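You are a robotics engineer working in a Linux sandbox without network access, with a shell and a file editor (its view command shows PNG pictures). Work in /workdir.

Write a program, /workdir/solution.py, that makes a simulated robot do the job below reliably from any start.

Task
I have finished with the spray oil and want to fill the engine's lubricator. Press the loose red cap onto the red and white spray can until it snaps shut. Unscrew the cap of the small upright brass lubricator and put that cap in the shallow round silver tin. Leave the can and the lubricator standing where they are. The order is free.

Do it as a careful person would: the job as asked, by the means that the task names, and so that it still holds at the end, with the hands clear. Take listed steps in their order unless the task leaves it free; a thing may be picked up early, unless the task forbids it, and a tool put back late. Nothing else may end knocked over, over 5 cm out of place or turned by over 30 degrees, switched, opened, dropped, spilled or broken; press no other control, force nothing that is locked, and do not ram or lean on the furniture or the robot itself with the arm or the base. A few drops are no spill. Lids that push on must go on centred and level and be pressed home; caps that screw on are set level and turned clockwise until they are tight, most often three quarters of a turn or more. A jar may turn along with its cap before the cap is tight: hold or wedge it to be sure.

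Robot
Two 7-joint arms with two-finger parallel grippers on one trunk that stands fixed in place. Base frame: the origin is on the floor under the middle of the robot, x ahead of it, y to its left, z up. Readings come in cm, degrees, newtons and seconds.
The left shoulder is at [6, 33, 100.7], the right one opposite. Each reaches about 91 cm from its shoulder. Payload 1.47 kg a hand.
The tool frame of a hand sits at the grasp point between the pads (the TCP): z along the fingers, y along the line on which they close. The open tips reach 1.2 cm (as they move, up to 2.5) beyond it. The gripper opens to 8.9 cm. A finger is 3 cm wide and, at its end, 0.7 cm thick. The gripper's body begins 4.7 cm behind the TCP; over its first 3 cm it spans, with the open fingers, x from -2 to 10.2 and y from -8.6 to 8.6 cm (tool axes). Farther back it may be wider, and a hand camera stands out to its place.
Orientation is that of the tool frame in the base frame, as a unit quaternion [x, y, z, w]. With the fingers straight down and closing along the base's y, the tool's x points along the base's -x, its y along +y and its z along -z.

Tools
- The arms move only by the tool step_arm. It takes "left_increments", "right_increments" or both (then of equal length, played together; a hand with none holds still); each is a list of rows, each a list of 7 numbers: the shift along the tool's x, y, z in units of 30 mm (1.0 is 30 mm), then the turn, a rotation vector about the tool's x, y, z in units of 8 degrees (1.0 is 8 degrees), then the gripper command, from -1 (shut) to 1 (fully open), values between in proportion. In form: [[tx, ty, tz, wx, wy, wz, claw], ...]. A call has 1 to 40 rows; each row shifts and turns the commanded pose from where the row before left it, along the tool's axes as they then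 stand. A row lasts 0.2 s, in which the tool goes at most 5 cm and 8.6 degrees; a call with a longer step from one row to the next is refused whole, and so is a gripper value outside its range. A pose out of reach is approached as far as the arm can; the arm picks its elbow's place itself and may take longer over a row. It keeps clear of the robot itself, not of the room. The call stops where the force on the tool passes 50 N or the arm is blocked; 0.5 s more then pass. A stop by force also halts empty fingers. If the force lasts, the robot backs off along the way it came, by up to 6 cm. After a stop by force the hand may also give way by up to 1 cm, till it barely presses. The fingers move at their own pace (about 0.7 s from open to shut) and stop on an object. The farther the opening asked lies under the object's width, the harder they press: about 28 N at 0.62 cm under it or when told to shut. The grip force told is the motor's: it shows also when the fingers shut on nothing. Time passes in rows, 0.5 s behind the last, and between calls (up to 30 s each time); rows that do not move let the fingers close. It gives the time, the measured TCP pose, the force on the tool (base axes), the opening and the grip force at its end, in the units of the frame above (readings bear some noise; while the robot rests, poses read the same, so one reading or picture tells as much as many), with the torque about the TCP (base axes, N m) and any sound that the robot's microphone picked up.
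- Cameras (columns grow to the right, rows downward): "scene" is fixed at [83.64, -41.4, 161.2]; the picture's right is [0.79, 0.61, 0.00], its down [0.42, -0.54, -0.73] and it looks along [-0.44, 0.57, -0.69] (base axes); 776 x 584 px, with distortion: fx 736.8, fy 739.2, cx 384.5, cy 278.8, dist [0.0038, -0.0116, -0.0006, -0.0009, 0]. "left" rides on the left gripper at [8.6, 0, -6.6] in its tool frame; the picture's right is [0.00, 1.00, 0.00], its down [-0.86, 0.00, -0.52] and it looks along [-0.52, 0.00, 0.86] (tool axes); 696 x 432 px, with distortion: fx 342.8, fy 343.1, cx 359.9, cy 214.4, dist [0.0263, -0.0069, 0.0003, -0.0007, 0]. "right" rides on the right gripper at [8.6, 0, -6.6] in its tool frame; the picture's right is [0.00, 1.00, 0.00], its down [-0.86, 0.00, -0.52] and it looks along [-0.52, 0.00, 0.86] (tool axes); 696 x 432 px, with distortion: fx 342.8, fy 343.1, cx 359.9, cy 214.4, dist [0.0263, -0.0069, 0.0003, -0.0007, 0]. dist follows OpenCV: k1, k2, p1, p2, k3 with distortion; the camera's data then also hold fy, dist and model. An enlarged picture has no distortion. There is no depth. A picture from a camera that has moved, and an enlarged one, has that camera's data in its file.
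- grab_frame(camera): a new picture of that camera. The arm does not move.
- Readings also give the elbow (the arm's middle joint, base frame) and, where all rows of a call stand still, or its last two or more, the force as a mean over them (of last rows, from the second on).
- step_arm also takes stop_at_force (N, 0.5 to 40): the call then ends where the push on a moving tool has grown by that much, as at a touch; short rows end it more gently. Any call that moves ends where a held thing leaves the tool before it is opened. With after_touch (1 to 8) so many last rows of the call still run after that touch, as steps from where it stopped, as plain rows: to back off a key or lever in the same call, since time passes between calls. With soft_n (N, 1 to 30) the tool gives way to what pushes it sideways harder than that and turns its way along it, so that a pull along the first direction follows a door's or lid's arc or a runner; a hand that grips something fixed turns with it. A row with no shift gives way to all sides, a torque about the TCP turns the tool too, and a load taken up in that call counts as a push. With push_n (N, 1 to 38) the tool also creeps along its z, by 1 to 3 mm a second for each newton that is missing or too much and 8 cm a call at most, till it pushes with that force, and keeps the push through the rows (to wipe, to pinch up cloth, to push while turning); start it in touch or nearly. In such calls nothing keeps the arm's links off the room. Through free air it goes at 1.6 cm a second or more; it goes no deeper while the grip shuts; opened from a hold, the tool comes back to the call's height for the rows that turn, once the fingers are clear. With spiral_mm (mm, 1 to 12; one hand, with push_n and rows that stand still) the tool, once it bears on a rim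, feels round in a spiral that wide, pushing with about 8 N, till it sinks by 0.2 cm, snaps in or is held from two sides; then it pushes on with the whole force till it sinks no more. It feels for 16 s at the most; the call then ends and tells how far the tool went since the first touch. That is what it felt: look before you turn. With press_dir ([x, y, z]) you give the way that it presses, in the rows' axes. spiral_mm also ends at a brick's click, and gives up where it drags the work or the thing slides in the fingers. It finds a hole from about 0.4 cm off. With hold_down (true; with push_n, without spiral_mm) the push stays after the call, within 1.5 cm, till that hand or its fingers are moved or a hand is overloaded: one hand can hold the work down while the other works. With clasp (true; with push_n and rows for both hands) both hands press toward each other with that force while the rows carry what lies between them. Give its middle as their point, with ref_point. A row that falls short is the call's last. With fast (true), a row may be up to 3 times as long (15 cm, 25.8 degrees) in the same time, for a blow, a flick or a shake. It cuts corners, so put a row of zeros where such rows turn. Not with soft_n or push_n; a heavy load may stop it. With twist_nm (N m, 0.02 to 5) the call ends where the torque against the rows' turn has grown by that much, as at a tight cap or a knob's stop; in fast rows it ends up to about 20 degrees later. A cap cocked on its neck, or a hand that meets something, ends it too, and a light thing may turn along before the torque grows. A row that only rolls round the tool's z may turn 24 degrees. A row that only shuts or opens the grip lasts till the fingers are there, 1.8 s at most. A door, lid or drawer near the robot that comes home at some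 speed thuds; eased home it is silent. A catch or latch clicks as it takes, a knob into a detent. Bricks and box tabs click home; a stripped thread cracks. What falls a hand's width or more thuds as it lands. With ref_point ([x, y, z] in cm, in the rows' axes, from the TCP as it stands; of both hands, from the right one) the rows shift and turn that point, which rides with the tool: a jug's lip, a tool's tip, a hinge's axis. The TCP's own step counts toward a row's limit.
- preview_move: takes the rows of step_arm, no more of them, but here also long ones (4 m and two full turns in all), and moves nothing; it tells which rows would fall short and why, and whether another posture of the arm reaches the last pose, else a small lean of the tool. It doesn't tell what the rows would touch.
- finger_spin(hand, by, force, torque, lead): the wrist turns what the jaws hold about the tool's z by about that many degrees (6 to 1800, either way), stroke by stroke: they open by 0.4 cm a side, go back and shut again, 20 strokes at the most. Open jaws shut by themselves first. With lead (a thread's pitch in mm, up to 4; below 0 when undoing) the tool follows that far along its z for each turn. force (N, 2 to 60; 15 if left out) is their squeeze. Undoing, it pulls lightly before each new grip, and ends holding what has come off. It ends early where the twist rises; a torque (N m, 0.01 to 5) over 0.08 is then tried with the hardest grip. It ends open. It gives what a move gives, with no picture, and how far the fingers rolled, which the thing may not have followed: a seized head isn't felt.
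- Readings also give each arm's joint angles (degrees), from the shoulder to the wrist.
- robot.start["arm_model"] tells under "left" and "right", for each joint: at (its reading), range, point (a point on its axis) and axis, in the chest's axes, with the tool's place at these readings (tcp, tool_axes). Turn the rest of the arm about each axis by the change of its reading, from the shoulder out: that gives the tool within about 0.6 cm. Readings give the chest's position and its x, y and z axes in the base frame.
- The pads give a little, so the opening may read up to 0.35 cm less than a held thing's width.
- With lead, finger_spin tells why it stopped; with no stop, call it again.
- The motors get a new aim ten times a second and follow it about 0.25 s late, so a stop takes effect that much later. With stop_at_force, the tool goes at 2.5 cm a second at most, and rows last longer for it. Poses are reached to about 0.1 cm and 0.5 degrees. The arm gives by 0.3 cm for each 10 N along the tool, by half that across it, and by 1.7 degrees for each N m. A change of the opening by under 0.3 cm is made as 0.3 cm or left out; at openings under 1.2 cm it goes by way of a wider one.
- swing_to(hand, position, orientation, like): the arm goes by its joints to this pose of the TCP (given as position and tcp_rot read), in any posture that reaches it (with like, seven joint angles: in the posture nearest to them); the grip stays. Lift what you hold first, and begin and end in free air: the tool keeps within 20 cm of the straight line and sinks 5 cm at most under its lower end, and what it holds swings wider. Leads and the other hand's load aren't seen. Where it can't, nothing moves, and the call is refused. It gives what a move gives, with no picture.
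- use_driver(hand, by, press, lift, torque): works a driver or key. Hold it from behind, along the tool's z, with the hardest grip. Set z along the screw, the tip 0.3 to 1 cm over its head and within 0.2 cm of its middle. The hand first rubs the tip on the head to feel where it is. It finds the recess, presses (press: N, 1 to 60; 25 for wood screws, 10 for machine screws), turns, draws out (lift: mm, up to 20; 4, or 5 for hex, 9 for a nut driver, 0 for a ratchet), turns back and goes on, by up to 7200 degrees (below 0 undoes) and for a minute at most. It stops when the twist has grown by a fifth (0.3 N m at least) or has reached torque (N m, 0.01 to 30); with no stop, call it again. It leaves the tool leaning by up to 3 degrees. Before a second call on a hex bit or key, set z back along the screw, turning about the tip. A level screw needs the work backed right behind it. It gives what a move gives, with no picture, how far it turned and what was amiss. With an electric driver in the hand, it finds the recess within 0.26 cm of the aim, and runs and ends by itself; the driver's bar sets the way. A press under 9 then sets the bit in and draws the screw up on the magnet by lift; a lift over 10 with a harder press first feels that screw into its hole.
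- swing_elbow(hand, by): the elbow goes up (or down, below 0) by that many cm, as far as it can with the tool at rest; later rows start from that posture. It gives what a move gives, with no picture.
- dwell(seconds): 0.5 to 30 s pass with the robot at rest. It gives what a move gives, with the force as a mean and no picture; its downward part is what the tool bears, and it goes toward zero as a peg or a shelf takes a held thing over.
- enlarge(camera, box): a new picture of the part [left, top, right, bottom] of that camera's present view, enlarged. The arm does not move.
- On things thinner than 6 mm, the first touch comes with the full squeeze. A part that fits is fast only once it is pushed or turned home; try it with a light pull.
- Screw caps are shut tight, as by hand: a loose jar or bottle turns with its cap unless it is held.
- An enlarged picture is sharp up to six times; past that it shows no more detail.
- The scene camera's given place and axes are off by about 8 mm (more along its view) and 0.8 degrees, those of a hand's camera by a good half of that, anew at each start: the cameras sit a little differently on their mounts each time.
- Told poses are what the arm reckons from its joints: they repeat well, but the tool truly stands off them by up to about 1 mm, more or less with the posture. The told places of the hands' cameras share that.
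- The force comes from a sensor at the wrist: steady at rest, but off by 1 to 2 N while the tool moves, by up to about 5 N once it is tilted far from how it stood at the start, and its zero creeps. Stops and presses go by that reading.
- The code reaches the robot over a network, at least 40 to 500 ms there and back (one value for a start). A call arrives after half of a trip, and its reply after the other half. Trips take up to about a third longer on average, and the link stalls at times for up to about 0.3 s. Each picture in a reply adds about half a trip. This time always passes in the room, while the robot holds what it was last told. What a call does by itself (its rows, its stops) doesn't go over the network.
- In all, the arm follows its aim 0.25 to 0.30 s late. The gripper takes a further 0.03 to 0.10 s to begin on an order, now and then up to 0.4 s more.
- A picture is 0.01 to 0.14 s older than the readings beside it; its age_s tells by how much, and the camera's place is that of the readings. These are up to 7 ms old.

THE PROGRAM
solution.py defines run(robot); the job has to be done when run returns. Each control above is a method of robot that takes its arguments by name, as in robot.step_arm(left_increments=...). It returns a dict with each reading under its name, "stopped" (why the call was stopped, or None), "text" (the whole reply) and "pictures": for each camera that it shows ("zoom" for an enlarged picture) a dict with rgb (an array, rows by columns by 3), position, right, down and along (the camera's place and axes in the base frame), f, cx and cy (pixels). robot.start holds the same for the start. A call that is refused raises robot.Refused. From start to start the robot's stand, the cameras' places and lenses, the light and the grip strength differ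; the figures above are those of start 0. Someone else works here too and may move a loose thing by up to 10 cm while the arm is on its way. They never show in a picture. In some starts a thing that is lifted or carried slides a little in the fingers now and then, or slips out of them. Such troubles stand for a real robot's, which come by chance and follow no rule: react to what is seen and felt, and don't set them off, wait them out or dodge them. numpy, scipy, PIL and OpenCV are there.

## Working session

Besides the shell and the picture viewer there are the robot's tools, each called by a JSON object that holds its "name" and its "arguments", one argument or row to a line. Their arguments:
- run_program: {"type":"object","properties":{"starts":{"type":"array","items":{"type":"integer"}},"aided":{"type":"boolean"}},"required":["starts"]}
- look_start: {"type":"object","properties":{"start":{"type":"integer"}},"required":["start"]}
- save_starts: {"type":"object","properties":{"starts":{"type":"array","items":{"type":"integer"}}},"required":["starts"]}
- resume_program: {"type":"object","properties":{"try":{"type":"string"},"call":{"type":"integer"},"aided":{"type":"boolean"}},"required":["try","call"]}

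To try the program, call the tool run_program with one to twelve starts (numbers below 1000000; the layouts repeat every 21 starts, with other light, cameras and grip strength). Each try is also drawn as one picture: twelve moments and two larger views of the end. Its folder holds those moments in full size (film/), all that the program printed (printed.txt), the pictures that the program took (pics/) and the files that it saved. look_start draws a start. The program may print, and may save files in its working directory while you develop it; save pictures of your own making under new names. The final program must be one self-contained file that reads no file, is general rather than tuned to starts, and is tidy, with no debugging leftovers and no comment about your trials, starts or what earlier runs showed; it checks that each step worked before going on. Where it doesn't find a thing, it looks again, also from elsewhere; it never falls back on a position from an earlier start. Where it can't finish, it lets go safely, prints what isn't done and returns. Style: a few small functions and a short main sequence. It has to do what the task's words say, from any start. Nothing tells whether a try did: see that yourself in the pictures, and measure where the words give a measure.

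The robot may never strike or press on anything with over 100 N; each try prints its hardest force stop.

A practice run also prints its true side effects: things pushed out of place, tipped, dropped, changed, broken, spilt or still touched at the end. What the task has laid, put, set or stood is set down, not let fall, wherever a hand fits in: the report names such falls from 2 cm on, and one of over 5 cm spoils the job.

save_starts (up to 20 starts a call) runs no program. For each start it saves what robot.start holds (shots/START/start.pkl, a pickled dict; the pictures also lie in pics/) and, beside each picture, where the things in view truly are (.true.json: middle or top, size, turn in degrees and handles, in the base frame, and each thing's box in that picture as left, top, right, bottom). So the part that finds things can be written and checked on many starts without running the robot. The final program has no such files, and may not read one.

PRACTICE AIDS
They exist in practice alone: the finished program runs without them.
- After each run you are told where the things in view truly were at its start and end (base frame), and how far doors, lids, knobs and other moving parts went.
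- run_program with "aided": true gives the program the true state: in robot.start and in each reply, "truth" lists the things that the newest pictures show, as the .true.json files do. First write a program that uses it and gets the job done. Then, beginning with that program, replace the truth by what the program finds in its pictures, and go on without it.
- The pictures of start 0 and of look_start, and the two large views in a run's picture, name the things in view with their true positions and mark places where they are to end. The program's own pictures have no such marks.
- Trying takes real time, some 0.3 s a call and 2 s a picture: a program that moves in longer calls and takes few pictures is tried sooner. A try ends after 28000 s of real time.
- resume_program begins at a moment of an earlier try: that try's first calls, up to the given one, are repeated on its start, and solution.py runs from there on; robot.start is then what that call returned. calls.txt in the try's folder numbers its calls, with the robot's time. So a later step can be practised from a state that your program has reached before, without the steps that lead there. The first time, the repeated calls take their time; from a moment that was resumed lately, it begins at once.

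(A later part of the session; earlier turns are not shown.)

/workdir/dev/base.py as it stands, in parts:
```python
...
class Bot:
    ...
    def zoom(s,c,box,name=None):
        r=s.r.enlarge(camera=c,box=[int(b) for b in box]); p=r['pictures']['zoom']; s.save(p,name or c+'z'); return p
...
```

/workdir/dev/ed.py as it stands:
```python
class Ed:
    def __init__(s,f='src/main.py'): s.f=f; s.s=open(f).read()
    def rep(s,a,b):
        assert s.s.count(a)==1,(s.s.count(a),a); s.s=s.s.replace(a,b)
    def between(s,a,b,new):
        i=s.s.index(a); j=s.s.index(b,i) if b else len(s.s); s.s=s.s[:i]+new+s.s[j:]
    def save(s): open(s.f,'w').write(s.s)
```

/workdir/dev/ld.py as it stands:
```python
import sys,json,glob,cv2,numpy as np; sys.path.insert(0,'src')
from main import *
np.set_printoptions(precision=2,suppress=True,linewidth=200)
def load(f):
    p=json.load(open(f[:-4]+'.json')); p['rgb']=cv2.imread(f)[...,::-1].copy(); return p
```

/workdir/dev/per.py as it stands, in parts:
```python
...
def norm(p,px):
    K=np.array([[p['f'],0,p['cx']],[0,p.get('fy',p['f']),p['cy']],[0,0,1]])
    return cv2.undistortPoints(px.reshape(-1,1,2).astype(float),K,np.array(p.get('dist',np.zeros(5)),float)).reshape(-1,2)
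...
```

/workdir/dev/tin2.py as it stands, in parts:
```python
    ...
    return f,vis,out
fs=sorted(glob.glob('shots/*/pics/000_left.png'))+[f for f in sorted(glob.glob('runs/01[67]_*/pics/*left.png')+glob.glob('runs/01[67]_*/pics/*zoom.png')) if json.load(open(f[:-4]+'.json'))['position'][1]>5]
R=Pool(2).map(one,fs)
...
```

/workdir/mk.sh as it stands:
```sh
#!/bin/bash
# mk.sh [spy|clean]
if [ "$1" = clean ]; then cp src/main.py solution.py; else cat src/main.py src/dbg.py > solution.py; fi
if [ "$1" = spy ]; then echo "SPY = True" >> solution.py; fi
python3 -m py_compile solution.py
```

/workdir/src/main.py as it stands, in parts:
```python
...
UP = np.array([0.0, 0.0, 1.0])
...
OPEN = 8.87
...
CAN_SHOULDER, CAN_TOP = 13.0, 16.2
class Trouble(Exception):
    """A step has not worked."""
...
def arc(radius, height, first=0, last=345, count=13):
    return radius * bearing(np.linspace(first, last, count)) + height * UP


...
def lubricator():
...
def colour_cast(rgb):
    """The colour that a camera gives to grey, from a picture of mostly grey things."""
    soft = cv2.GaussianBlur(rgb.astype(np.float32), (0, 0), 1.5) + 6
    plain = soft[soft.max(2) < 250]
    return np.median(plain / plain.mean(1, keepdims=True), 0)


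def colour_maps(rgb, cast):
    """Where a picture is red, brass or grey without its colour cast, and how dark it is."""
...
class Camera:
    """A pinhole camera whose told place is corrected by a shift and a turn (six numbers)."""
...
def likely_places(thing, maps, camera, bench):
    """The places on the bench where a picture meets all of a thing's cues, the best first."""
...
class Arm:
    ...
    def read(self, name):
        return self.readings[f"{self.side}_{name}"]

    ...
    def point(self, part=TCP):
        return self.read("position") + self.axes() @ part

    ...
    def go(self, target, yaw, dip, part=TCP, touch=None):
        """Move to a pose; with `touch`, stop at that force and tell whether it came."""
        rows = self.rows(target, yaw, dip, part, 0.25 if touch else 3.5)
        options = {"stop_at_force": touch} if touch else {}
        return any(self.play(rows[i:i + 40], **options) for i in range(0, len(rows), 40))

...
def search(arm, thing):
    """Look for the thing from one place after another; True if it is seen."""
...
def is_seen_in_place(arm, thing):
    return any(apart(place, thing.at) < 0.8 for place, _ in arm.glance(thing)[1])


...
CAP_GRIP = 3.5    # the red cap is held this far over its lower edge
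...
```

{"name": "resume_program", "arguments": {
  "try": "034_start5",
  "call": 50,
  "aided": true
}}

```text
start 5: the program ran to its end; ended at 180 s after 97 calls; force stops 0; side effects: lubricant can was pushed out of place; picture: runs/037_start5/film.png
truly, at the start (base frame, cm): penetrating oil can middle [62.5, -5.0, 96.1], turned -90.0 degrees; brass lubricator middle [62.5, 14.4, 89.7], turned -90.0 degrees; lubricator cap middle [62.5, 15.0, 91.8], turned -90.0 degrees
truly, at the end (base frame, cm): penetrating oil can middle [58.9, -0.4, 96.1], turned -84.0 degrees; brass lubricator middle [62.5, 14.4, 89.7], turned -90.0 degrees; lid middle [61.0, -0.4, 103.2], turned 78.0 degrees; lubricator cap middle [62.5, 15.0, 91.8], turned -90.0 degrees; connecting rod middle [76.5, 1.5, 89.0], turned -119.0 degrees; crankshaft middle [80.0, 3.5, 89.9], turned -119.0 degrees; big end cap middle [79.4, -0.1, 89.3], turned -119.0 degrees; strap cap middle [81.0, 7.0, 89.7], turned -119.0 degrees; eccentric rod middle [83.9, 5.4, 89.7], turned -119.0 degrees; pump eccentric rod middle [77.6, -20.7, 88.4], turned -120.0 degrees; brass pump eccentric middle [76.0, -23.6, 89.0], turned 60.0 degrees; nut tin middle [74.5, 21.0, 88.8], turned -90.0 degrees; pump strap cap middle [76.0, -23.5, 88.4], turned -124.0 degrees; odd bearing cap middle [87.0, 4.9, 88.5], turned -122.0 degrees; bright steel bar middle [85.5, -28.5, 88.5], turned -125.0 degrees; second connecting rod middle [80.3, 31.1, 89.0], turned -76.0 degrees
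truly, parts that move: pump strap liner turns from 0 (shut) to 360 (open) degrees: 0 at the start, 0 to 0 on the way, 0 at the end
start [ 62.26  -6.18 107.38] [-0.2, 0.1, 0.1] 8.89 [([64.6, -4.3, 103.3], 34), ([62.5, -5.0, 96.1], 0)]  
grip 8.9 [ 61.99  -5.75 110.96] [-0.4, -0.1, -0.2] 8.89 [([64.6, -4.3, 103.3], 34), ([62.5, -5.0, 96.1], 0)]  
grip 0.0 [ 62.14  -5.75 106.97] [-1.3, -2.3, 11.9] 5.53 [([63.5, -3.4, 103.2], 34), ([61.3, -4.1, 96.1], 1)]  
grip 8.9 [ 62.1   -5.78 107.4 ] [-0.6, -0.3, -0.1] 8.89 [([62.9, -1.0, 103.2], 29), ([60.9, -1.7, 96.1], 0)]  
grip 0.0 [ 61.86  -5.7  103.08] [-0.6, -0.7, -0.1] 0.0 [([62.4, 0.3, 103.2], 30), ([60.7, -1.2, 96.1], 1)]  
grip 8.9 [ 61.84  -5.73 103.09] [-0.2, -0.3, -0.4] 8.89 [([59.8, -3.2, 103.3], 35), ([60.7, -1.2, 96.1], 0)]  
grip 3.0 [ 61.83  -5.73 111.  ] [-0.3, -0.1, 0.0] 2.97 [([59.7, -3.2, 103.3], 35), ([60.7, -1.2, 96.1], 0)]  
the right fingers did not touch down where they should
grip 8.9 [ 60.15  -1.95 110.9 ] [-0.3, 0.0, -0.3] 8.86 [([59.8, -3.1, 103.2], 31), ([60.7, -1.2, 96.1], 0)]  
grip 0.0 [ 60.19  -1.86 104.51] [-0.4, -0.5, -0.4] 6.61 [([59.5, -2.8, 103.3], 29), ([60.7, -1.2, 96.1], 0)]  
grip 8.9 [ 60.19  -1.85 104.51] [-0.3, -0.1, -0.5] 8.89 [([59.5, -2.9, 103.3], 29), ([60.7, -1.2, 96.1], 0)]  
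grip 0.0 [ 60.28  -1.91 104.95] [-0.9, -1.2, 4.7] 6.93 [([61.5, -2.7, 103.4], 17), ([61.2, -1.3, 96.1], 0)]  
grip 8.9 [ 60.34  -1.85 105.08] [-0.4, -0.1, -0.2] 8.89 [([61.6, -2.6, 103.4], 16), ([61.2, -1.3, 96.1], 0)]  
grip 3.0 [ 60.19  -1.93 110.36] [-0.5, -0.1, -0.3] 2.97 [([61.6, -2.6, 103.4], 16), ([61.2, -1.3, 96.1], 0)]  
the right fingers did not touch down where they should
grip 8.9 [ 60.4   -2.24 110.87] [-0.5, -0.4, -0.6] 8.86 [([61.6, -2.6, 103.4], 16), ([61.2, -1.3, 96.1], 0)]  
grip 0.0 [ 60.46  -1.92 107.8 ] [-2.8, -0.9, 18.7] 2.87 [([61.7, -1.9, 103.1], 32), ([59.9, -0.5, 96.1], 1)]  
grip 8.9 [ 60.59  -1.87 108.77] [-0.2, -0.3, -0.4] 8.89 [([61.6, -1.3, 103.2], 30), ([59.7, -0.5, 96.1], 0)]  
grip 0.0 [ 60.7   -1.98 106.47] [-1.8, -1.6, 18.2] 5.25 [([61.3, -0.7, 103.1], 35), ([59.1, -0.2, 96.2], 2)]  
grip 8.9 [ 60.76  -1.9  107.54] [-0.3, -0.5, -0.5] 8.89 [([60.8, -0.9, 103.2], 29), ([58.9, -0.4, 96.1], 0)]  
grip 3.0 [ 60.63  -2.02 109.52] [-0.5, -0.6, -0.3] 3.01 [([60.8, -0.9, 103.2], 29), ([58.9, -0.4, 96.1], 0)]
```

```bash
cd /workdir && for r in 034_start0 034_start2 035_start5 035_start7; do echo $r; grep press_red runs/$r/log.txt | cut -c1-125 | sed -n '3,7p'; done
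```

```text
034_start0
98 press_red_cap_home r n27 [ 57.45  -4.86 104.59] [-125.   90.] F[-0.1, -0.1, -0.1] Mz0.01 g8.87 J146   
100 press_red_cap_home r n1 [ 57.41  -4.84 104.66] [-125.   90.] F[-0.1, -0.2, 0.5] Mz0.01 g6.6 J146   
101 press_red_cap_home r n1 [ 57.41  -4.84 104.54] [-125.   90.] F[0.0, 0.1, 0.0] Mz0.0 g8.87 J146   
104 press_red_cap_home r n13 [ 57.43  -4.79 104.6 ] [-35.  90.] F[-0.1, 0.1, 0.0] Mz0.0 g8.87 J60   
106 press_red_cap_home r n1 [ 57.44  -4.89 104.63] [-35.  90.] F[-0.7, -0.9, 2.1] Mz0.0 g6.63 J60   
034_start2
117 press_red_cap_home r n26 [ 62.51  -4.91 104.44] [-125.   90.] F[0.5, 0.2, 0.2] Mz-0.01 g8.88 J146   
119 press_red_cap_home r n1 [ 62.53  -4.96 104.47] [-125.   90.] F[-0.4, 1.1, 0.5] Mz0.01 g6.55 J145   
120 press_red_cap_home r n1 [ 62.51  -4.93 104.42] [-125.   90.] F[0.3, 0.1, 0.3] Mz0.0 g8.88 J146   
124 press_red_cap_home r n13 [ 62.51  -4.96 104.55] [-35.  90.] F[0.5, 0.3, 0.0] Mz-0.01 g8.88 J60   
126 press_red_cap_home r n1 [ 62.46  -4.93 104.55] [-35.  90.] F[0.5, -0.5, 0.6] Mz-0.01 g6.51 J60   
035_start5
116 press_red_cap_home r n27 [ 62.47  -5.06 104.53] [-125.   90.] F[-0.2, -0.4, 0.3] Mz-0.01 g8.89 J159   
118 press_red_cap_home r n1 [ 62.44  -5.08 104.68] [-125.   90.] F[0.4, -0.8, 2.2] Mz0.0 g6.65 J159   
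119 press_red_cap_home r n1 [ 62.46  -5.06 104.57] [-125.   90.] F[-0.4, -0.3, -0.3] Mz0.0 g8.86 J159   
123 press_red_cap_home r n13 [ 62.44  -4.91 104.55] [-35.  90.] F[-1.1, -0.9, -0.9] Mz0.0 g8.89 J73   
125 press_red_cap_home r n1 [ 62.45  -4.86 104.55] [-35.  90.] F[-0.4, -0.2, 0.0] Mz0.0 g6.61 J73   
035_start7
109 press_red_cap_home r n26 [ 57.51   0.1  104.66] [-125.   90.] F[0.0, -0.2, 0.1] Mz0.02 g8.88 J167   
110 press_red_cap_home r n1 [ 57.51   0.07 104.69] [-125.   90.] F[-0.7, 0.7, 2.6] Mz0.0 g6.57 J167   
112 press_red_cap_home r n1 [ 57.59   0.07 104.59] [-125.   90.] F[0.0, 0.1, 0.0] Mz0.01 g8.88 J167   
115 press_red_cap_home r n13 [ 57.43   0.01 104.61] [-35.  90.] F[0.0, 0.2, 0.2] Mz0.0 g8.88 J82   
116 press_red_cap_home r n1 [ 57.42  -0.03 104.68] [-35.  90.] F[0.2, -0.1, 0.4] Mz0.01 g6.57 J82   
```

```bash
cd /workdir && python3 - <<'EOF'
import sys; sys.path.insert(0,'dev')
from ed import Ed
e=Ed()
e.rep('''        arm.go(can.at + (CAN_SHOULDER + CAP_GRIP) * UP, yaw, 90, touch=3)
''','''        if arm.go(can.at + (CAN_SHOULDER + CAP_GRIP) * UP, yaw, 90, touch=3):
            raise Trouble("the red cap hangs askew on the can")
''')
e.rep('''    red_top = ("red", arc(2.0, CAN_TOP), None)
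    if not is_seen_in_place(arm, replace(can, cues=[*can.cues, red_top])):
''','''    skirt = ("red", arc(can.radius, CAN_SHOULDER + 1.5, -50, 50), None)
    if not is_seen_in_place(arm, replace(can, cues=[*can.cues, skirt])):
''')
e.save()
EOF
./mk.sh
```

```text
(no output)
```

{"name": "run_program", "arguments": {
  "starts": [57,100,101,102,103,104,105,106,107,108,109,110]
}}

```text
start 57: the program ran to its end; ended at 404 s after 243 calls; force stops 0; side effects: none; picture: runs/038_start57/film.png
truly, at the start (base frame, cm): penetrating oil can middle [62.5, -5.0, 96.1], turned -90.0 degrees; brass lubricator middle [62.5, 14.4, 89.7], turned -90.0 degrees; lubricator cap middle [62.5, 15.0, 91.8], turned -90.0 degrees; lid middle [64.0, -17.0, 90.3], turned -90.0 degrees
truly, at the end (base frame, cm): penetrating oil can middle [62.5, -5.1, 96.1], turned -90.0 degrees; brass lubricator middle [62.5, 14.7, 89.7], turned -96.0 degrees; lid middle [62.5, -5.1, 103.3], turned -91.0 degrees

start 100: the program ran to its end; ended at 401 s after 248 calls; force stops 0; side effects: none; picture: runs/038_start100/film.png
truly, at the start (base frame, cm): penetrating oil can middle [62.5, -5.0, 96.1], turned -90.0 degrees; brass lubricator middle [62.5, 14.4, 89.7], turned -90.0 degrees; lid middle [64.0, -17.0, 90.3], turned -90.0 degrees; lubricator cap middle [62.5, 15.0, 91.8], turned -90.0 degrees
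truly, at the end (base frame, cm): penetrating oil can middle [62.5, -5.0, 96.1], turned -90.0 degrees; brass lubricator middle [62.5, 14.6, 89.7], turned -96.0 degrees; lid middle [62.5, -5.0, 103.3], turned -91.0 degrees

start 101: the program ran to its end; ended at 356 s after 249 calls; force stops 0; side effects: none; picture: runs/038_start101/film.png
truly, at the start (base frame, cm): penetrating oil can middle [62.5, -5.0, 96.1], turned -90.0 degrees; brass lubricator middle [62.5, 14.4, 89.7], turned -90.0 degrees; lid middle [64.0, -17.0, 90.3], turned -90.0 degrees; lubricator cap middle [62.5, 15.0, 91.8], turned -90.0 degrees
truly, at the end (base frame, cm): penetrating oil can middle [62.5, -4.9, 96.1], turned -90.0 degrees; brass lubricator middle [62.4, 14.7, 89.7], turned -95.0 degrees; lid middle [62.5, -4.9, 103.3], turned -91.0 degrees

start 102: the program ran to its end; ended at 342 s after 245 calls; force stops 0; side effects: none; picture: runs/038_start102/film.png
truly, at the start (base frame, cm): penetrating oil can middle [62.5, -5.0, 96.1], turned -90.0 degrees; brass lubricator middle [62.5, 14.4, 89.7], turned -90.0 degrees; lubricator cap middle [62.5, 15.0, 91.8], turned -90.0 degrees; lid middle [64.0, -17.0, 90.3], turned -90.0 degrees
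truly, at the end (base frame, cm): penetrating oil can middle [62.4, -5.1, 96.1], turned -90.0 degrees; brass lubricator middle [62.4, 14.8, 89.7], turned -96.0 degrees; lid middle [62.4, -5.1, 103.3], turned -91.0 degrees

start 103: the program ran to its end; ended at 348 s after 242 calls; force stops 0; side effects: none; picture: runs/038_start103/film.png
truly, at the start (base frame, cm): penetrating oil can middle [62.5, -5.0, 96.1], turned -90.0 degrees; brass lubricator middle [62.5, 14.4, 89.7], turned -90.0 degrees; lubricator cap middle [62.5, 15.0, 91.8], turned -90.0 degrees; lid middle [64.0, -17.0, 90.3], turned -90.0 degrees
truly, at the end (base frame, cm): penetrating oil can middle [62.5, -5.1, 96.1], turned -90.0 degrees; brass lubricator middle [62.5, 14.5, 89.7], turned -96.0 degrees; lid middle [62.5, -5.1, 103.3], turned -90.0 degrees

start 104: the program ran to its end; ended at 363 s after 252 calls; force stops 0; side effects: none; picture: runs/038_start104/film.png
truly, at the start (base frame, cm): penetrating oil can middle [62.5, -5.0, 96.1], turned -90.0 degrees; brass lubricator middle [62.5, 14.4, 89.7], turned -90.0 degrees; lid middle [64.0, -17.0, 90.3], turned -90.0 degrees; lubricator cap middle [62.5, 15.0, 91.8], turned -90.0 degrees
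truly, at the end (base frame, cm): penetrating oil can middle [62.5, -5.0, 96.1], turned -91.0 degrees; brass lubricator middle [62.5, 14.6, 89.7], turned -97.0 degrees; lid middle [62.5, -5.0, 103.3], turned -91.0 degrees

start 105: the program ran to its end; ended at 445 s after 246 calls; force stops 0; side effects: none; picture: runs/038_start105/film.png
truly, at the start (base frame, cm): penetrating oil can middle [57.5, -5.0, 96.1], turned -90.0 degrees; brass lubricator middle [57.5, 14.4, 89.7], turned -90.0 degrees; lid middle [59.0, -17.0, 90.3], turned -90.0 degrees; lubricator cap middle [57.5, 15.0, 91.8], turned -90.0 degrees
truly, at the end (base frame, cm): penetrating oil can middle [57.5, -5.0, 96.1], turned -90.0 degrees; brass lubricator middle [57.4, 14.8, 89.7], turned -96.0 degrees; lid middle [57.5, -5.0, 103.3], turned -91.0 degrees; 5 BA spanner middle [70.0, -38.0, 88.1], turned -20.0 degrees; lubricator cap middle [68.8, 21.4, 88.6], turned -5.0 degrees; 7 BA spanner middle [70.5, -41.5, 88.1], turned -8.0 degrees; nut tin middle [69.5, 21.0, 88.8], turned -90.0 degrees; brass pump eccentric middle [71.0, -23.6, 89.0], turned 60.0 degrees; pump strap cap middle [71.0, -23.5, 88.4], turned -124.0 degrees; second big end nut middle [73.9, 33.3, 88.9], turned -76.0 degrees

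start 106: the program ran to its end; ended at 331 s after 243 calls; force stops 0; side effects: none; picture: runs/038_start106/film.png
truly, at the start (base frame, cm): penetrating oil can middle [57.5, 0.0, 96.1], turned -90.0 degrees; brass lubricator middle [57.5, 19.4, 89.7], turned -90.0 degrees; lubricator cap middle [57.5, 20.0, 91.8], turned -90.0 degrees
truly, at the end (base frame, cm): penetrating oil can middle [57.4, 0.0, 96.1], turned -90.0 degrees; brass lubricator middle [57.5, 19.7, 89.7], turned -97.0 degrees; lid middle [57.4, 0.0, 103.3], turned -91.0 degrees; lubricator cap middle [69.3, 26.3, 88.6], turned -3.0 degrees; 5 BA spanner middle [70.0, -33.0, 88.1], turned -20.0 degrees; nut tin middle [69.7, 25.9, 88.8], turned -90.0 degrees; 7 BA spanner middle [70.5, -36.5, 88.1], turned -8.0 degrees; oil brush middle [60.5, -58.5, 88.5], turned -78.0 degrees; second big end nut middle [73.9, 38.3, 88.9], turned -76.0 degrees
truly, parts that move: pump strap liner turns from 0 (shut) to 360 (open) degrees: 0 at the start, 0 to 0 on the way, 0 at the end

start 107: the program ran to its end; ended at 388 s after 244 calls; force stops 0; side effects: none; picture: runs/038_start107/film.png
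truly, at the start (base frame, cm): penetrating oil can middle [62.5, -5.0, 96.1], turned -90.0 degrees; brass lubricator middle [62.5, 14.4, 89.7], turned -90.0 degrees; lid middle [64.0, -17.0, 90.3], turned -90.0 degrees; lubricator cap middle [62.5, 15.0, 91.8], turned -90.0 degrees
truly, at the end (base frame, cm): penetrating oil can middle [62.4, -5.1, 96.1], turned -90.0 degrees; brass lubricator middle [62.5, 14.4, 89.7], turned -97.0 degrees; lid middle [62.4, -5.1, 103.3], turned -91.0 degrees
truly, parts that move: pump strap liner turns from 0 (shut) to 360 (open) degrees: 0 at the start, 0 to 0 on the way, 0 at the end

start 108: the program ran to its end; ended at 348 s after 244 calls; force stops 0; side effects: none; picture: runs/038_start108/film.png
truly, at the start (base frame, cm): penetrating oil can middle [57.5, -5.0, 96.1], turned -90.0 degrees; brass lubricator middle [57.5, 14.4, 89.7], turned -90.0 degrees; lubricator cap middle [57.5, 15.0, 91.8], turned -90.0 degrees; lid middle [59.0, -17.0, 90.3], turned -90.0 degrees
truly, at the end (base frame, cm): penetrating oil can middle [57.5, -5.0, 96.1], turned -90.0 degrees; brass lubricator middle [57.5, 14.6, 89.7], turned -100.0 degrees; lid middle [57.5, -5.0, 103.3], turned -91.0 degrees; 5 BA spanner middle [70.0, -38.0, 88.1], turned -20.0 degrees; lubricator cap middle [68.9, 22.0, 88.6], turned -11.0 degrees; 7 BA spanner middle [70.5, -41.5, 88.1], turned -8.0 degrees; brass pump eccentric middle [71.0, -23.6, 89.0], turned 60.0 degrees; pump strap cap middle [71.0, -23.5, 88.4], turned -124.0 degrees; nut tin middle [69.8, 21.1, 88.8], turned -91.0 degrees; second big end nut middle [73.9, 33.3, 88.9], turned -76.0 degrees
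truly, parts that move: pump strap liner turns from 0 (shut) to 360 (open) degrees: 0 at the start, 0 to 0 on the way, 0 at the end

start 109: the program ran to its end; ended at 326 s after 244 calls; force stops 0; side effects: none; picture: runs/038_start109/film.png
truly, at the start (base frame, cm): penetrating oil can middle [57.5, 0.0, 96.1], turned -90.0 degrees; brass lubricator middle [57.5, 19.4, 89.7], turned -90.0 degrees; lubricator cap middle [57.5, 20.0, 91.8], turned -90.0 degrees; lid middle [59.0, -12.0, 90.3], turned -90.0 degrees
truly, at the end (base frame, cm): penetrating oil can middle [57.5, -0.1, 96.1], turned -90.0 degrees; brass lubricator middle [57.6, 19.6, 89.7], turned -96.0 degrees; lid middle [57.5, -0.1, 103.3], turned -91.0 degrees; lubricator cap middle [69.1, 26.0, 88.6], turned -2.0 degrees; 5 BA spanner middle [70.0, -33.0, 88.1], turned -20.0 degrees; nut tin middle [69.5, 25.8, 88.8], turned -91.0 degrees; 7 BA spanner middle [70.5, -36.5, 88.1], turned -8.0 degrees; oil brush middle [60.5, -58.5, 88.5], turned -78.0 degrees; second big end nut middle [73.9, 38.3, 88.9], turned -76.0 degrees
truly, parts that move: pump strap liner turns from 0 (shut) to 360 (open) degrees: 0 at the start, 0 to 0 on the way, 0 at the end

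start 110: the program ran to its end; ended at 355 s after 241 calls; force stops 0; side effects: none; picture: runs/038_start110/film.png
truly, at the start (base frame, cm): penetrating oil can middle [62.5, -5.0, 96.1], turned -90.0 degrees; brass lubricator middle [62.5, 14.4, 89.7], turned -90.0 degrees; lid middle [64.0, -17.0, 90.3], turned -90.0 degrees; lubricator cap middle [62.5, 15.0, 91.8], turned -90.0 degrees
truly, at the end (base frame, cm): penetrating oil can middle [62.5, -5.0, 96.1], turned -90.0 degrees; brass lubricator middle [63.0, 14.2, 89.7], turned -98.0 degrees; lid middle [62.5, -5.0, 103.3], turned -90.0 degrees
```

```bash
cd /workdir && cat > ends.sh <<'EOF'
#!/bin/bash
# ends.sh RUN... : montage of each try's last enlarged picture
python3 - "$@" <<'PY'
import sys,glob,cv2,numpy as np
T=[]
for r in sys.argv[1:]:
    for d in sorted(glob.glob(f'runs/{r}_start*')):
        z=sorted(glob.glob(d+'/pics/*zoom.png'))[-1]; im=cv2.imread(z); h,w=im.shape[:2]; im=im[:,w//2-h//2:w//2+h//2]
        im=cv2.resize(im,(130,130),interpolation=cv2.INTER_AREA); cv2.putText(im,d.split('start')[1],(2,12),0,.45,(255,0,0),1); T.append(im)
T+=[T[0]*0]*(-len(T)%12)
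cv2.imwrite('m.png',np.vstack([np.hstack(T[i:i+12]) for i in range(0,len(T),12)]))
PY
EOF
chmod +x ends.sh; ./ends.sh 029 038; cat > dev/stats.py <<'EOF'
import sys,glob,re
for r in sys.argv[1:]:
    for d in sorted(glob.glob(f'runs/{r}_start*')):
        L=open(d+'/log.txt').read().splitlines()
        un=[l for l in L if ' unscrew ' in l]
        shut=[float(re.search(r' g([\d.]+)',l).group(1)) for l in un]
        fl=sum(2.12<g<2.9 for g in shut)
        loose=[float(re.search(r'F\[.*?, .*?, (.*?)\]',l).group(1)) for l in L if 'comes_loose' in l]
        hold=[re.search(r' g([\d.]+)',l).group(1) for l in L if 'hold_lubricator' in l][-1]
        of=[re.search(r'o F\[.*?, .*?, (.*?)\]',l).group(1) for l in un]
        bad=[l.split('measure ')[1][:22] for l in L if 'measure' in l and 'False' in l]
        tin=[re.search(r'\[([\d.]+)',l).group(1) for l in L if 'measure tin' in l and '[]' not in l]
        cal=[l.split(']')[0].split()[-1]+'/'+l.split()[-1][:5] for l in L if 'CAL' in l]
        print(d[5:],'fl',fl,'pulls',len(loose),'minF',min(loose),'hold',hold,of[3],of[-1],'tin',' '.join(tin),cal,bad, 'HOME' if any('press_red' in l for l in L) else '')
EOF
python3 dev/stats.py 029 038
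```

```text
029_start23 fl 0 pulls 20 minF -9.0 hold 2.16 8.0 8.1 tin 1.0 0.96 0.66 0.97 ['88.03/0.012', '88./0.012'] [] 
029_start50 fl 0 pulls 20 minF -7.5 hold 2.2 7.3 6.3 tin 1.0 0.93 0.7 0.93 ['87.94/0.010', '87.99/0.012'] [] 
029_start52 fl 0 pulls 20 minF -9.7 hold 2.15 8.9 8.0 tin 1.0 0.93 0.68 0.93 ['87.94/0.015', '87.94/0.014'] [] 
029_start53 fl 0 pulls 20 minF -7.3 hold 2.16 8.3 9.2 tin 1.0 0.98 0.62 0.97 ['88.03/0.015', '88.02/0.014'] [] 
029_start54 fl 0 pulls 21 minF -10.3 hold 2.2 12.9 12.2 tin 1.0 0.99 0.89 1.0 ['88.01/0.009', '87.98/0.018'] [] 
029_start55 fl 0 pulls 20 minF -8.4 hold 2.2 7.7 7.4 tin 1.0 0.94 0.65 0.91 ['88.01/0.023', '87.96/0.015'] [] 
029_start56 fl 0 pulls 20 minF -8.0 hold 2.2 8.3 6.8 tin 1.0 0.96 0.63 0.94 ['88.02/0.012', '87.94/0.021'] [] 
029_start57 fl 0 pulls 20 minF -8.5 hold 2.2 8.5 8.1 tin 1.0 0.88 0.68 0.95 ['87.89/0.020', '87.98/0.016'] [] HOME
029_start58 fl 0 pulls 21 minF -8.1 hold 2.16 6.6 5.7 tin 1.0 0.94 0.68 0.98 ['88.03/0.015', '87.97/0.019'] [] 
029_start59 fl 0 pulls 21 minF -10.1 hold 2.2 7.5 7.1 tin 1.0 0.91 0.72 0.95 ['87.93/0.010', '87.88/0.019'] [] 
029_start60 fl 0 pulls 27 minF -11.2 hold 2.2 7.5 7.5 tin 1.0 0.9 0.67 0.97 ['87.99/0.012', '87.84/0.013'] [] 
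029_start61 fl 0 pulls 20 minF -7.5 hold 2.19 8.3 7.7 tin 1.0 0.88 0.68 0.98 ['88.04/0.014', '88.1/0.015'] [] 
038_start100 fl 0 pulls 23 minF -11.3 hold 2.21 9.1 8.1 tin 1.0 0.93 0.73 0.9 ['88.04/0.013', '87.98/0.019'] [] 
038_start101 fl 0 pulls 24 minF -9.8 hold 2.17 9.5 8.2 tin 1.0 0.94 0.69 0.95 ['88.01/0.021', '87.98/0.013'] [] 
038_start102 fl 0 pulls 22 minF -9.7 hold 2.16 8.5 8.0 tin 1.0 0.9 0.63 0.92 ['88.04/0.012', '87.97/0.013'] [] 
038_start103 fl 0 pulls 20 minF -8.6 hold 2.2 7.6 7.1 tin 1.0 0.97 0.68 0.96 ['88.04/0.011', '88./0.013'] [] 
038_start104 fl 0 pulls 31 minF -10.0 hold 2.2 6.4 5.8 tin 1.0 0.97 0.64 0.97 ['87.96/0.013', '87.9/0.018'] [] 
038_start105 fl 0 pulls 22 minF -9.1 hold 2.16 8.6 7.8 tin 1.0 0.97 0.63 0.96 ['87.96/0.027', '88.03/0.018'] [] 
038_start106 fl 0 pulls 22 minF -10.1 hold 2.16 5.6 5.3 tin 1.0 0.94 0.67 0.97 ['88.02/0.012', '88.05/0.019'] [] 
038_start107 fl 0 pulls 20 minF -8.8 hold 2.18 8.3 7.9 tin 1.0 0.9 0.66 0.93 ['88.13/0.017', '88.02/0.016'] [] 
038_start108 fl 0 pulls 21 minF -8.0 hold 2.16 11.4 11.5 tin 0.99 0.95 0.68 0.88 ['88.06/0.025', '87.99/0.019'] [] 
038_start109 fl 0 pulls 20 minF -9.1 hold 2.15 9.0 9.0 tin 1.0 0.9 0.64 0.94 ['88.08/0.009', '88.03/0.018'] [] 
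038_start110 fl 0 pulls 20 minF -8.2 hold 2.19 10.1 9.6 tin 1.0 0.95 0.65 0.96 ['88./0.014', '87.98/0.016'] [] 
038_start57 fl 0 pulls 20 minF -8.3 hold 2.2 8.5 7.9 tin 1.0 0.87 0.67 0.94 ['87.87/0.019', '88./0.013'] [] 
```

View /workdir/m.png

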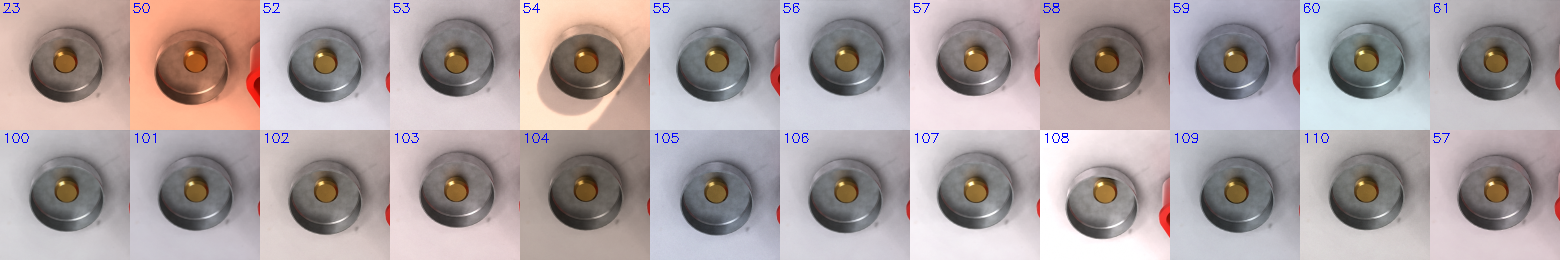

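```bash
cd /workdir && cat > dev/x6.py <<'EOF'

import zlib
_play = Arm.play
_left = {}
SEED = 1
def _play2(s, rows, **o):
    if s.refuge and s.side not in _left:
        rng = np.random.default_rng(zlib.crc32(str(s.cast).encode()) + SEED)
        _left[s.side] = rng.uniform(0, 33 if s.side == "right" else 27) if s.side in SIDES else 1e9
    if s.refuge and _left[s.side] > 0 and not o:
        for i, r in enumerate(rows):
            _left[s.side] -= 3 * np.linalg.norm(r[:3])
            if _left[s.side] <= 0:
                claw = 2 * (7.4 if s.side == "right" else 2.7) / OPEN - 1
                rows = [list(r) for r in rows[:i + 3]]
                for r in rows[max(i - 2, 0):]: r[6] = claw
                s.readings.update(s.robot.step_arm(**{f"{s.side}_increments": rows}))
                s.refuge = None
                s.robot.dwell(seconds=2)
                T = {t['name']: t for c in (s.side, "scene") for t in s.robot.grab_frame(camera=c)["truth"]}
                t = T.get("lid" if s.side == "right" else "lubricator cap")
                print(s.side, s.point().round(), t and (t['centre'], t['tilt']))
                raise Trouble("injected")
    return _play(s, rows, **o)
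Arm.play = _play2
SIDES = ("left", "right")
EOF
cat src/main.py dev/x6.py src/dbg.py > solution.py
```

```text
(no output)
```

{"name": "run_program", "arguments": {
  "starts": [0,1,2,3,4,5,6,7,8,9],
  "aided": true
}}

```text
start 0: the program ran to its end; ended at 447 s after 316 calls; force stops 0; side effects: brass oiler/cap tipped; picture: runs/039_start0/film.png
truly, at the start (base frame, cm): penetrating oil can middle [57.5, -5.0, 96.1], turned -90.0 degrees; brass lubricator middle [57.5, 14.4, 89.7], turned -90.0 degrees; lid middle [59.0, -17.0, 90.3], turned -90.0 degrees; lubricator cap middle [57.5, 15.0, 91.8], turned -90.0 degrees
truly, at the end (base frame, cm): penetrating oil can middle [57.5, -5.0, 96.1], turned -90.0 degrees; brass lubricator middle [57.8, 14.3, 89.7], turned -98.0 degrees; lid middle [57.5, -5.0, 103.3], turned -96.0 degrees; 5 BA spanner middle [70.0, -38.0, 88.1], turned -20.0 degrees; 7 BA spanner middle [70.5, -41.5, 88.1], turned -8.0 degrees; brass pump eccentric middle [71.0, -23.6, 89.0], turned 60.0 degrees; pump strap cap middle [71.0, -23.5, 88.4], turned -124.0 degrees; nut tin middle [69.7, 21.0, 88.8], turned -90.0 degrees; lubricator cap middle [69.9, 20.9, 88.6], turned -143.0 degrees; second big end nut middle [73.9, 33.3, 88.9], turned -76.0 degrees
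right [ 58.  -8. 111.] ([58.9, -16.6, 90.3], 0)
Trouble: injected
left [ 68.  21. 100.] ([58.9, 24.1, 88.3], 180)
Trouble: injected

start 1: the program ran to its end; ended at 742 s after 397 calls; force stops 0; side effects: none; picture: runs/039_start1/film.png
truly, at the start (base frame, cm): penetrating oil can middle [57.5, 0.0, 96.1], turned -90.0 degrees; brass lubricator middle [57.5, 19.4, 89.7], turned -90.0 degrees; lid middle [59.0, -12.0, 90.3], turned -90.0 degrees; lubricator cap middle [57.5, 20.0, 91.8], turned -90.0 degrees
truly, at the end (base frame, cm): penetrating oil can middle [57.3, -0.1, 96.1], turned -90.0 degrees; brass lubricator middle [57.5, 19.7, 89.7], turned -104.0 degrees; lid middle [57.3, -0.1, 103.3], turned -97.0 degrees; lubricator cap middle [69.6, 26.8, 88.6], turned 0.0 degrees; 5 BA spanner middle [70.0, -33.0, 88.1], turned -20.0 degrees; nut tin middle [69.8, 26.2, 88.8], turned -90.0 degrees; 7 BA spanner middle [70.5, -36.5, 88.1], turned -8.0 degrees; oil brush middle [60.5, -58.5, 88.5], turned -78.0 degrees; second big end nut middle [73.9, 38.3, 88.9], turned -76.0 degrees
right [ 58.  -3. 111.] ([60.6, -11.6, 90.3], 0)
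Trouble: injected
left [58. 20. 98.] ([57.6, 20.1, 91.9], 0)
Trouble: injected
Trouble: the lubricator is no longer where it was

start 2: the program ran to its end; ended at 992 s after 570 calls; force stops 0; side effects: brass oiler/cap tipped; picture: runs/039_start2/film.png
truly, at the start (base frame, cm): penetrating oil can middle [62.5, -5.0, 96.1], turned -90.0 degrees; brass lubricator middle [62.5, 14.4, 89.7], turned -90.0 degrees; lubricator cap middle [62.5, 15.0, 91.8], turned -90.0 degrees
truly, at the end (base frame, cm): penetrating oil can middle [62.5, -5.0, 96.1], turned -90.0 degrees; brass lubricator middle [62.5, 15.7, 89.7], turned -115.0 degrees; lid middle [62.5, -5.0, 103.3], turned -91.0 degrees
truly, parts that move: pump strap liner turns from 0 (shut) to 360 (open) degrees: 0 at the start, 0 to 0 on the way, 0 at the end
right [ 64. -17. 101.] ([64.0, -17.0, 90.3], 0)
Trouble: injected
left [74. 21. 97.] None
Trouble: injected
Trouble: the fingers missed the lubricator's cap
Trouble: the fingers missed the lubricator's cap
Trouble: the left arm cannot reach [63. 16. 93.]
Trouble: the fingers missed the lubricator's cap
Not done: the lubricator's cap is not in the tin

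start 3: the program ran to its end; ended at 557 s after 351 calls; force stops 0; side effects: none; picture: runs/039_start3/film.png
truly, at the start (base frame, cm): penetrating oil can middle [57.5, -5.0, 96.1], turned -90.0 degrees; brass lubricator middle [57.5, 14.4, 89.7], turned -90.0 degrees; lubricator cap middle [57.5, 15.0, 91.8], turned -90.0 degrees; lid middle [59.0, -17.0, 90.3], turned -90.0 degrees
truly, at the end (base frame, cm): penetrating oil can middle [57.5, -5.0, 96.1], turned -90.0 degrees; brass lubricator middle [57.4, 15.1, 89.7], turned -103.0 degrees; lid middle [57.5, -5.0, 103.3], turned -92.0 degrees; 5 BA spanner middle [70.0, -38.0, 88.1], turned -20.0 degrees; lubricator cap middle [69.3, 21.9, 88.6], turned 2.0 degrees; 7 BA spanner middle [70.5, -41.5, 88.1], turned -8.0 degrees; nut tin middle [69.7, 21.2, 88.8], turned -89.0 degrees; brass pump eccentric middle [71.0, -23.6, 89.0], turned 60.0 degrees; pump strap cap middle [71.0, -23.5, 88.4], turned -124.0 degrees; second big end nut middle [73.9, 33.3, 88.9], turned -76.0 degrees; second big end cap middle [74.5, 34.3, 88.8], turned -76.0 degrees
right [ 59. -17. 111.] ([58.9, -17.3, 90.3], 0)
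Trouble: injected
left [57. 15. 98.] ([57.5, 15.2, 91.9], 0)
Trouble: injected

start 4: the program ran to its end; ended at 412 s after 297 calls; force stops 0; side effects: brass oiler/cap tipped; picture: runs/039_start4/film.png
truly, at the start (base frame, cm): penetrating oil can middle [57.5, 0.0, 96.1], turned -90.0 degrees; brass lubricator middle [57.5, 19.4, 89.7], turned -90.0 degrees; lid middle [59.0, -12.0, 90.3], turned -90.0 degrees; lubricator cap middle [57.5, 20.0, 91.8], turned -90.0 degrees
truly, at the end (base frame, cm): penetrating oil can middle [57.5, 0.0, 96.1], turned -90.0 degrees; brass lubricator middle [57.4, 19.8, 89.7], turned -96.0 degrees; lubricator cap middle [67.6, 28.3, 89.1], turned -136.0 degrees; lid middle [57.5, 0.0, 103.3], turned -91.0 degrees; nut tin middle [68.0, 26.4, 88.8], turned -92.0 degrees; 5 BA spanner middle [70.0, -33.0, 88.1], turned -20.0 degrees; 7 BA spanner middle [70.5, -36.5, 88.1], turned -8.0 degrees; oil brush middle [60.5, -58.5, 88.5], turned -78.0 degrees
truly, parts that move: pump strap liner turns from 0 (shut) to 360 (open) degrees: 0 at the start, 0 to 0 on the way, 0 at the end
right [ 59. -12. 101.] ([59.0, -11.9, 90.3], 0)
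Trouble: injected
left [69. 26. 97.] ([67.6, 28.3, 89.1], 90)
Trouble: injected

start 5: the program ran to its end; ended at 796 s after 471 calls; force stops 0; side effects: brass oiler/cap tipped; lubricant can/cap on the floor; lubricant can/cap was dropped, not set down; picture: runs/039_start5/film.png
truly, at the start (base frame, cm): penetrating oil can middle [62.5, -5.0, 96.1], turned -90.0 degrees; brass lubricator middle [62.5, 14.4, 89.7], turned -90.0 degrees; lubricator cap middle [62.5, 15.0, 91.8], turned -90.0 degrees
truly, at the end (base frame, cm): penetrating oil can middle [62.5, -5.0, 96.1], turned -90.0 degrees; brass lubricator middle [62.7, 14.6, 89.7], turned -96.0 degrees
truly, parts that move: pump strap liner turns from 0 (shut) to 360 (open) degrees: 0 at the start, 0 to 0 on the way, 0 at the end
right [ 63.  -5. 111.] ([46.4, -10.4, 90.3], 180)
Trouble: injected
Trouble: the red cap does not come down on the can's shoulder
Trouble: the red cap does not come down on the can's shoulder
Trouble: the red cap does not come down on the can's shoulder
Trouble: the red cap is not seen on the can
Not done: the red cap is not snapped onto the spray can
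left [ 71.  21. 100.] ([60.7, 21.6, 88.5], 180)
Trouble: injected

start 6: the program ran to its end; ended at 1046 s after 531 calls; force stops 0; side effects: none; picture: runs/039_start6/film.png
truly, at the start (base frame, cm): penetrating oil can middle [57.5, -5.0, 96.1], turned -90.0 degrees; brass lubricator middle [57.5, 14.4, 89.7], turned -90.0 degrees; lid middle [59.0, -17.0, 90.3], turned -90.0 degrees; lubricator cap middle [57.5, 15.0, 91.8], turned -90.0 degrees
truly, at the end (base frame, cm): penetrating oil can middle [57.5, -5.0, 96.1], turned -90.0 degrees; brass lubricator middle [57.4, 14.7, 89.7], turned -106.0 degrees; lid middle [58.6, -13.6, 90.3], turned 111.0 degrees; 5 BA spanner middle [70.0, -38.0, 88.1], turned -20.0 degrees; lubricator cap middle [69.6, 21.7, 88.6], turned -1.0 degrees; 7 BA spanner middle [70.5, -41.5, 88.1], turned -8.0 degrees; nut tin middle [69.7, 21.2, 88.8], turned -90.0 degrees; brass pump eccentric middle [71.0, -23.6, 89.0], turned 60.0 degrees; pump strap cap middle [71.0, -23.5, 88.4], turned -124.0 degrees; second big end nut middle [73.9, 33.3, 88.9], turned -76.0 degrees
right [ 58.  -5. 111.] ([58.6, -13.6, 90.3], 180)
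Trouble: injected
Trouble: the red cap cannot be measured
Trouble: the red cap cannot be measured
Trouble: the red cap cannot be measured
Trouble: the red cap cannot be measured
Not done: the red cap is not snapped onto the spray can
left [58. 15. 98.] ([57.6, 15.1, 91.9], 1)
Trouble: injected

start 7: the program ran to its end; ended at 651 s after 445 calls; force stops 0; side effects: brass oiler/cap tipped; picture: runs/039_start7/film.png
truly, at the start (base frame, cm): penetrating oil can middle [57.5, 0.0, 96.1], turned -90.0 degrees; brass lubricator middle [57.5, 19.4, 89.7], turned -90.0 degrees; lubricator cap middle [57.5, 20.0, 91.8], turned -90.0 degrees; lid middle [59.0, -12.0, 90.3], turned -90.0 degrees
truly, at the end (base frame, cm): penetrating oil can middle [57.5, 0.0, 96.1], turned -90.0 degrees; brass lubricator middle [57.4, 19.7, 89.7], turned -97.0 degrees; lid middle [57.5, 0.0, 103.3], turned -91.0 degrees; lubricator cap middle [68.3, 26.6, 88.6], turned 167.0 degrees; nut tin middle [68.5, 26.5, 88.8], turned -89.0 degrees; oil brush middle [60.5, -58.5, 88.5], turned -78.0 degrees; second big end nut middle [73.9, 38.3, 88.9], turned -76.0 degrees
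right [ 59. -12. 105.] ([59.0, -12.0, 90.3], 0)
Trouble: injected
Trouble: the lubricator is no longer where it was
Trouble: the lubricator is no longer where it was
Trouble: the lubricator is no longer where it was
Trouble: the lubricator is no longer where it was
left [70. 26. 97.] ([68.3, 26.6, 88.6], 175)
Trouble: injected
Not done: the lubricator's cap is not in the tin

start 8: the program ran to its end; ended at 446 s after 297 calls; force stops 0; side effects: none; picture: runs/039_start8/film.png
truly, at the start (base frame, cm): penetrating oil can middle [62.5, -5.0, 96.1], turned -90.0 degrees; brass lubricator middle [62.5, 14.4, 89.7], turned -90.0 degrees; lid middle [64.0, -17.0, 90.3], turned -90.0 degrees; lubricator cap middle [62.5, 15.0, 91.8], turned -90.0 degrees
truly, at the end (base frame, cm): penetrating oil can middle [62.5, -5.0, 96.1], turned -90.0 degrees; brass lubricator middle [62.7, 14.4, 89.7], turned -97.0 degrees; lid middle [62.5, -5.0, 103.3], turned 111.0 degrees
truly, parts that move: pump strap liner turns from 0 (shut) to 360 (open) degrees: 0 at the start, 0 to 0 on the way, 0 at the end
right [ 63.  -5. 111.] ([61.2, -23.0, 90.3], 0)
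Trouble: injected
left [75. 21. 97.] ([74.2, 20.7, 88.6], 0)
Trouble: injected

start 9: the program ran to its end; ended at 623 s after 384 calls; force stops 0; side effects: brass oiler/cap tipped; picture: runs/039_start9/film.png
truly, at the start (base frame, cm): penetrating oil can middle [57.5, -5.0, 96.1], turned -90.0 degrees; brass lubricator middle [57.5, 14.4, 89.7], turned -90.0 degrees; lubricator cap middle [57.5, 15.0, 91.8], turned -90.0 degrees; lid middle [59.0, -17.0, 90.3], turned -90.0 degrees
truly, at the end (base frame, cm): penetrating oil can middle [57.5, -5.0, 96.1], turned -90.0 degrees; brass lubricator middle [57.5, 14.7, 89.7], turned -96.0 degrees; lid middle [58.5, -3.3, 103.3], turned -50.0 degrees; 5 BA spanner middle [70.0, -38.0, 88.1], turned -20.0 degrees; 7 BA spanner middle [70.5, -41.5, 88.1], turned -8.0 degrees; nut tin middle [69.5, 20.8, 88.8], turned -91.0 degrees; lubricator cap middle [69.6, 20.5, 88.6], turned 89.0 degrees; brass pump eccentric middle [71.0, -23.6, 89.0], turned 60.0 degrees; pump strap cap middle [71.0, -23.5, 88.4], turned -124.0 degrees; second big end nut middle [73.9, 33.3, 88.9], turned -76.0 degrees
truly, parts that move: pump strap liner turns from 0 (shut) to 360 (open) degrees: 0 at the start, 0 to 0 on the way, 0 at the end
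right [ 57.  -5. 109.] ([58.5, -3.3, 103.3], 28)
Trouble: injected
Trouble: the red cap is not seen on the can
Trouble: the red cap is not seen on the can
Trouble: the red cap is not seen on the can
Trouble: the red cap is not seen on the can
Not done: the red cap is not snapped onto the spray can
left [69. 21. 97.] ([63.5, 28.6, 88.4], 180)
Trouble: injected
```

```bash
cd /workdir && grep -n -E "hold_lub|unscrew|measure lub" runs/039_start7/log.txt | cut -c1-140 | sed -n '7,22p'; cat > dev/stay.py <<'EOF'
from ld import *
import re
ims=[]
for d in sys.argv[1:]:
    cast=colour_cast(load(d+'/pics/000_right.png')['rgb']); k=0
    for f in sorted(glob.glob(d+'/pics/*_right.png')):
        p=load(f); cam=Camera(p,np.zeros(6))
        if abs(np.degrees(np.arcsin(-p['along'][2]))-54)<3 and p['position'][2]<112 and p['position'][1]>0:
            m=colour_maps(p['rgb'],cast); L=likely_places(lubricator(),m,cam,88.)
            print(f,cam.origin,[(a[:2],round(float(b),2)) for a,b in L[:2]])
            if not k: ims.append(np.hstack([p['rgb'][:260,200:520,::-1],np.dstack([m['brass'][:260,200:520]*255]*3).astype(np.uint8)]))
            k+=1
            if k>1: break
cv2.imwrite('m.png',np.hstack(ims[:2]))
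EOF
python3 dev/stay.py runs/039_start7 runs/039_start1 runs/038_start10[0-5]
```

```text
84:   measure lubricator [1.0] True [57.54 20.16 88.02] 270 misfit 0.011
86:155 hold_lubricator r n1 [ 39.01 -35.24 115.55] [-125.   90.] F[0.0, -0.2, -0.2] Mz0.0 g4.47 J[31, -25, -22, 103, -10, 100, 134]  snap | 
92:173 hold_lubricator r n6 [ 58.09  21.31 114.03] [61. 23.] F[-0.1, 0.0, -0.4] Mz0.04 g4.47 J[49, 17, -2, 94, 80, 13, -85]  snap | o F[-0.1
93:175 hold_lubricator r n6 [58.15 21.05 95.7 ] [61. 23.] F[0.2, -0.4, -0.3] Mz0.08 g4.47 J[46, 29, -1, 97, 128, 19, -136]  snap | o F[0.1, 
103:   measure lubricator's cap [0.72, 0.65] False [57.56 20.14 88.02] 0 misfit 0.725
104:   measure lubricator's cap [0.72, 0.65] False [57.56 20.14 88.02] 0 misfit 0.726
106:   measure lubricator's cap [0.72, 0.59] False [57.56 20.14 88.02] 0 misfit 0.610
109:   measure lubricator's cap [0.72, 0.65] False [57.56 20.14 88.02] 0 misfit 0.467
111:   measure lubricator's cap [0.64, 0.62, 0.54, 0.53] False [57.56 20.14 88.02] 0 misfit 1.012
112:   measure lubricator's cap [0.72, 0.65] False [57.56 20.14 88.02] 0 misfit 0.731
113:   measure lubricator's cap [0.63, 0.61, 0.55, 0.53] False [57.56 20.14 88.02] 0 misfit 1.036
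114:   measure lubricator's cap [0.59, 0.58, 0.57, 0.56] False [57.56 20.14 88.02] 0 misfit 0.977
121:   measure lubricator [1.0] True [57.55 20.14 88.02] 270 misfit 0.011
123:238 hold_lubricator r n1 [ 40.91 -32.7  115.51] [61. 90.] F[0.5, 0.0, -0.4] Mz0.01 g4.47 J[25, -24, -19, 103, -8, 100, -54]  snap | o F[
126:248 hold_lubricator r n6 [ 58.15  21.1  113.97] [61. 23.] F[0.6, -0.6, -0.8] Mz0.13 g4.47 J[48, 16, -2, 94, 79, 13, -84]  snap | o F[0.4
127:251 hold_lubricator r n6 [58.03 21.26 95.71] [61. 23.] F[0.2, -0.9, -0.6] Mz0.12 g4.47 J[46, 29, -1, 97, 129, 19, -136]  snap | o F[0.3,
runs/039_start7/pics/155_right.png [ 55.43  16.14 105.82] [(array([56.28, 19.88]), 0.92)]
runs/039_start7/pics/205_right.png [ 55.29  16.32 105.86] [(array([56.25, 19.86]), 0.93)]
runs/039_start1/pics/162_right.png [ 55.4   16.21 106.02] [(array([57.5, 19.8]), 1.0)]
runs/039_start1/pics/359_right.png [ 55.09  16.52 105.89] [(array([57.53, 19.82]), 1.0)]
runs/038_start100/pics/115_right.png [ 60.39  11.24 105.82] [(array([62.95, 14.96]), 1.0)]
runs/038_start101/pics/111_right.png [ 60.36  11.18 105.98] [(array([62.19, 14.59]), 0.98)]
runs/038_start102/pics/110_right.png [ 60.26  11.23 105.87] [(array([62.86, 15.03]), 0.85)]
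runs/038_start103/pics/111_right.png [ 60.47  11.22 105.94] [(array([62.86, 14.45]), 0.96)]
runs/038_start104/pics/111_right.png [ 60.36  11.11 105.85] [(array([62.7 , 14.53]), 0.99)]
runs/038_start105/pics/116_right.png [ 55.16  11.19 106.  ] [(array([58.01, 15.23]), 1.0)]
```

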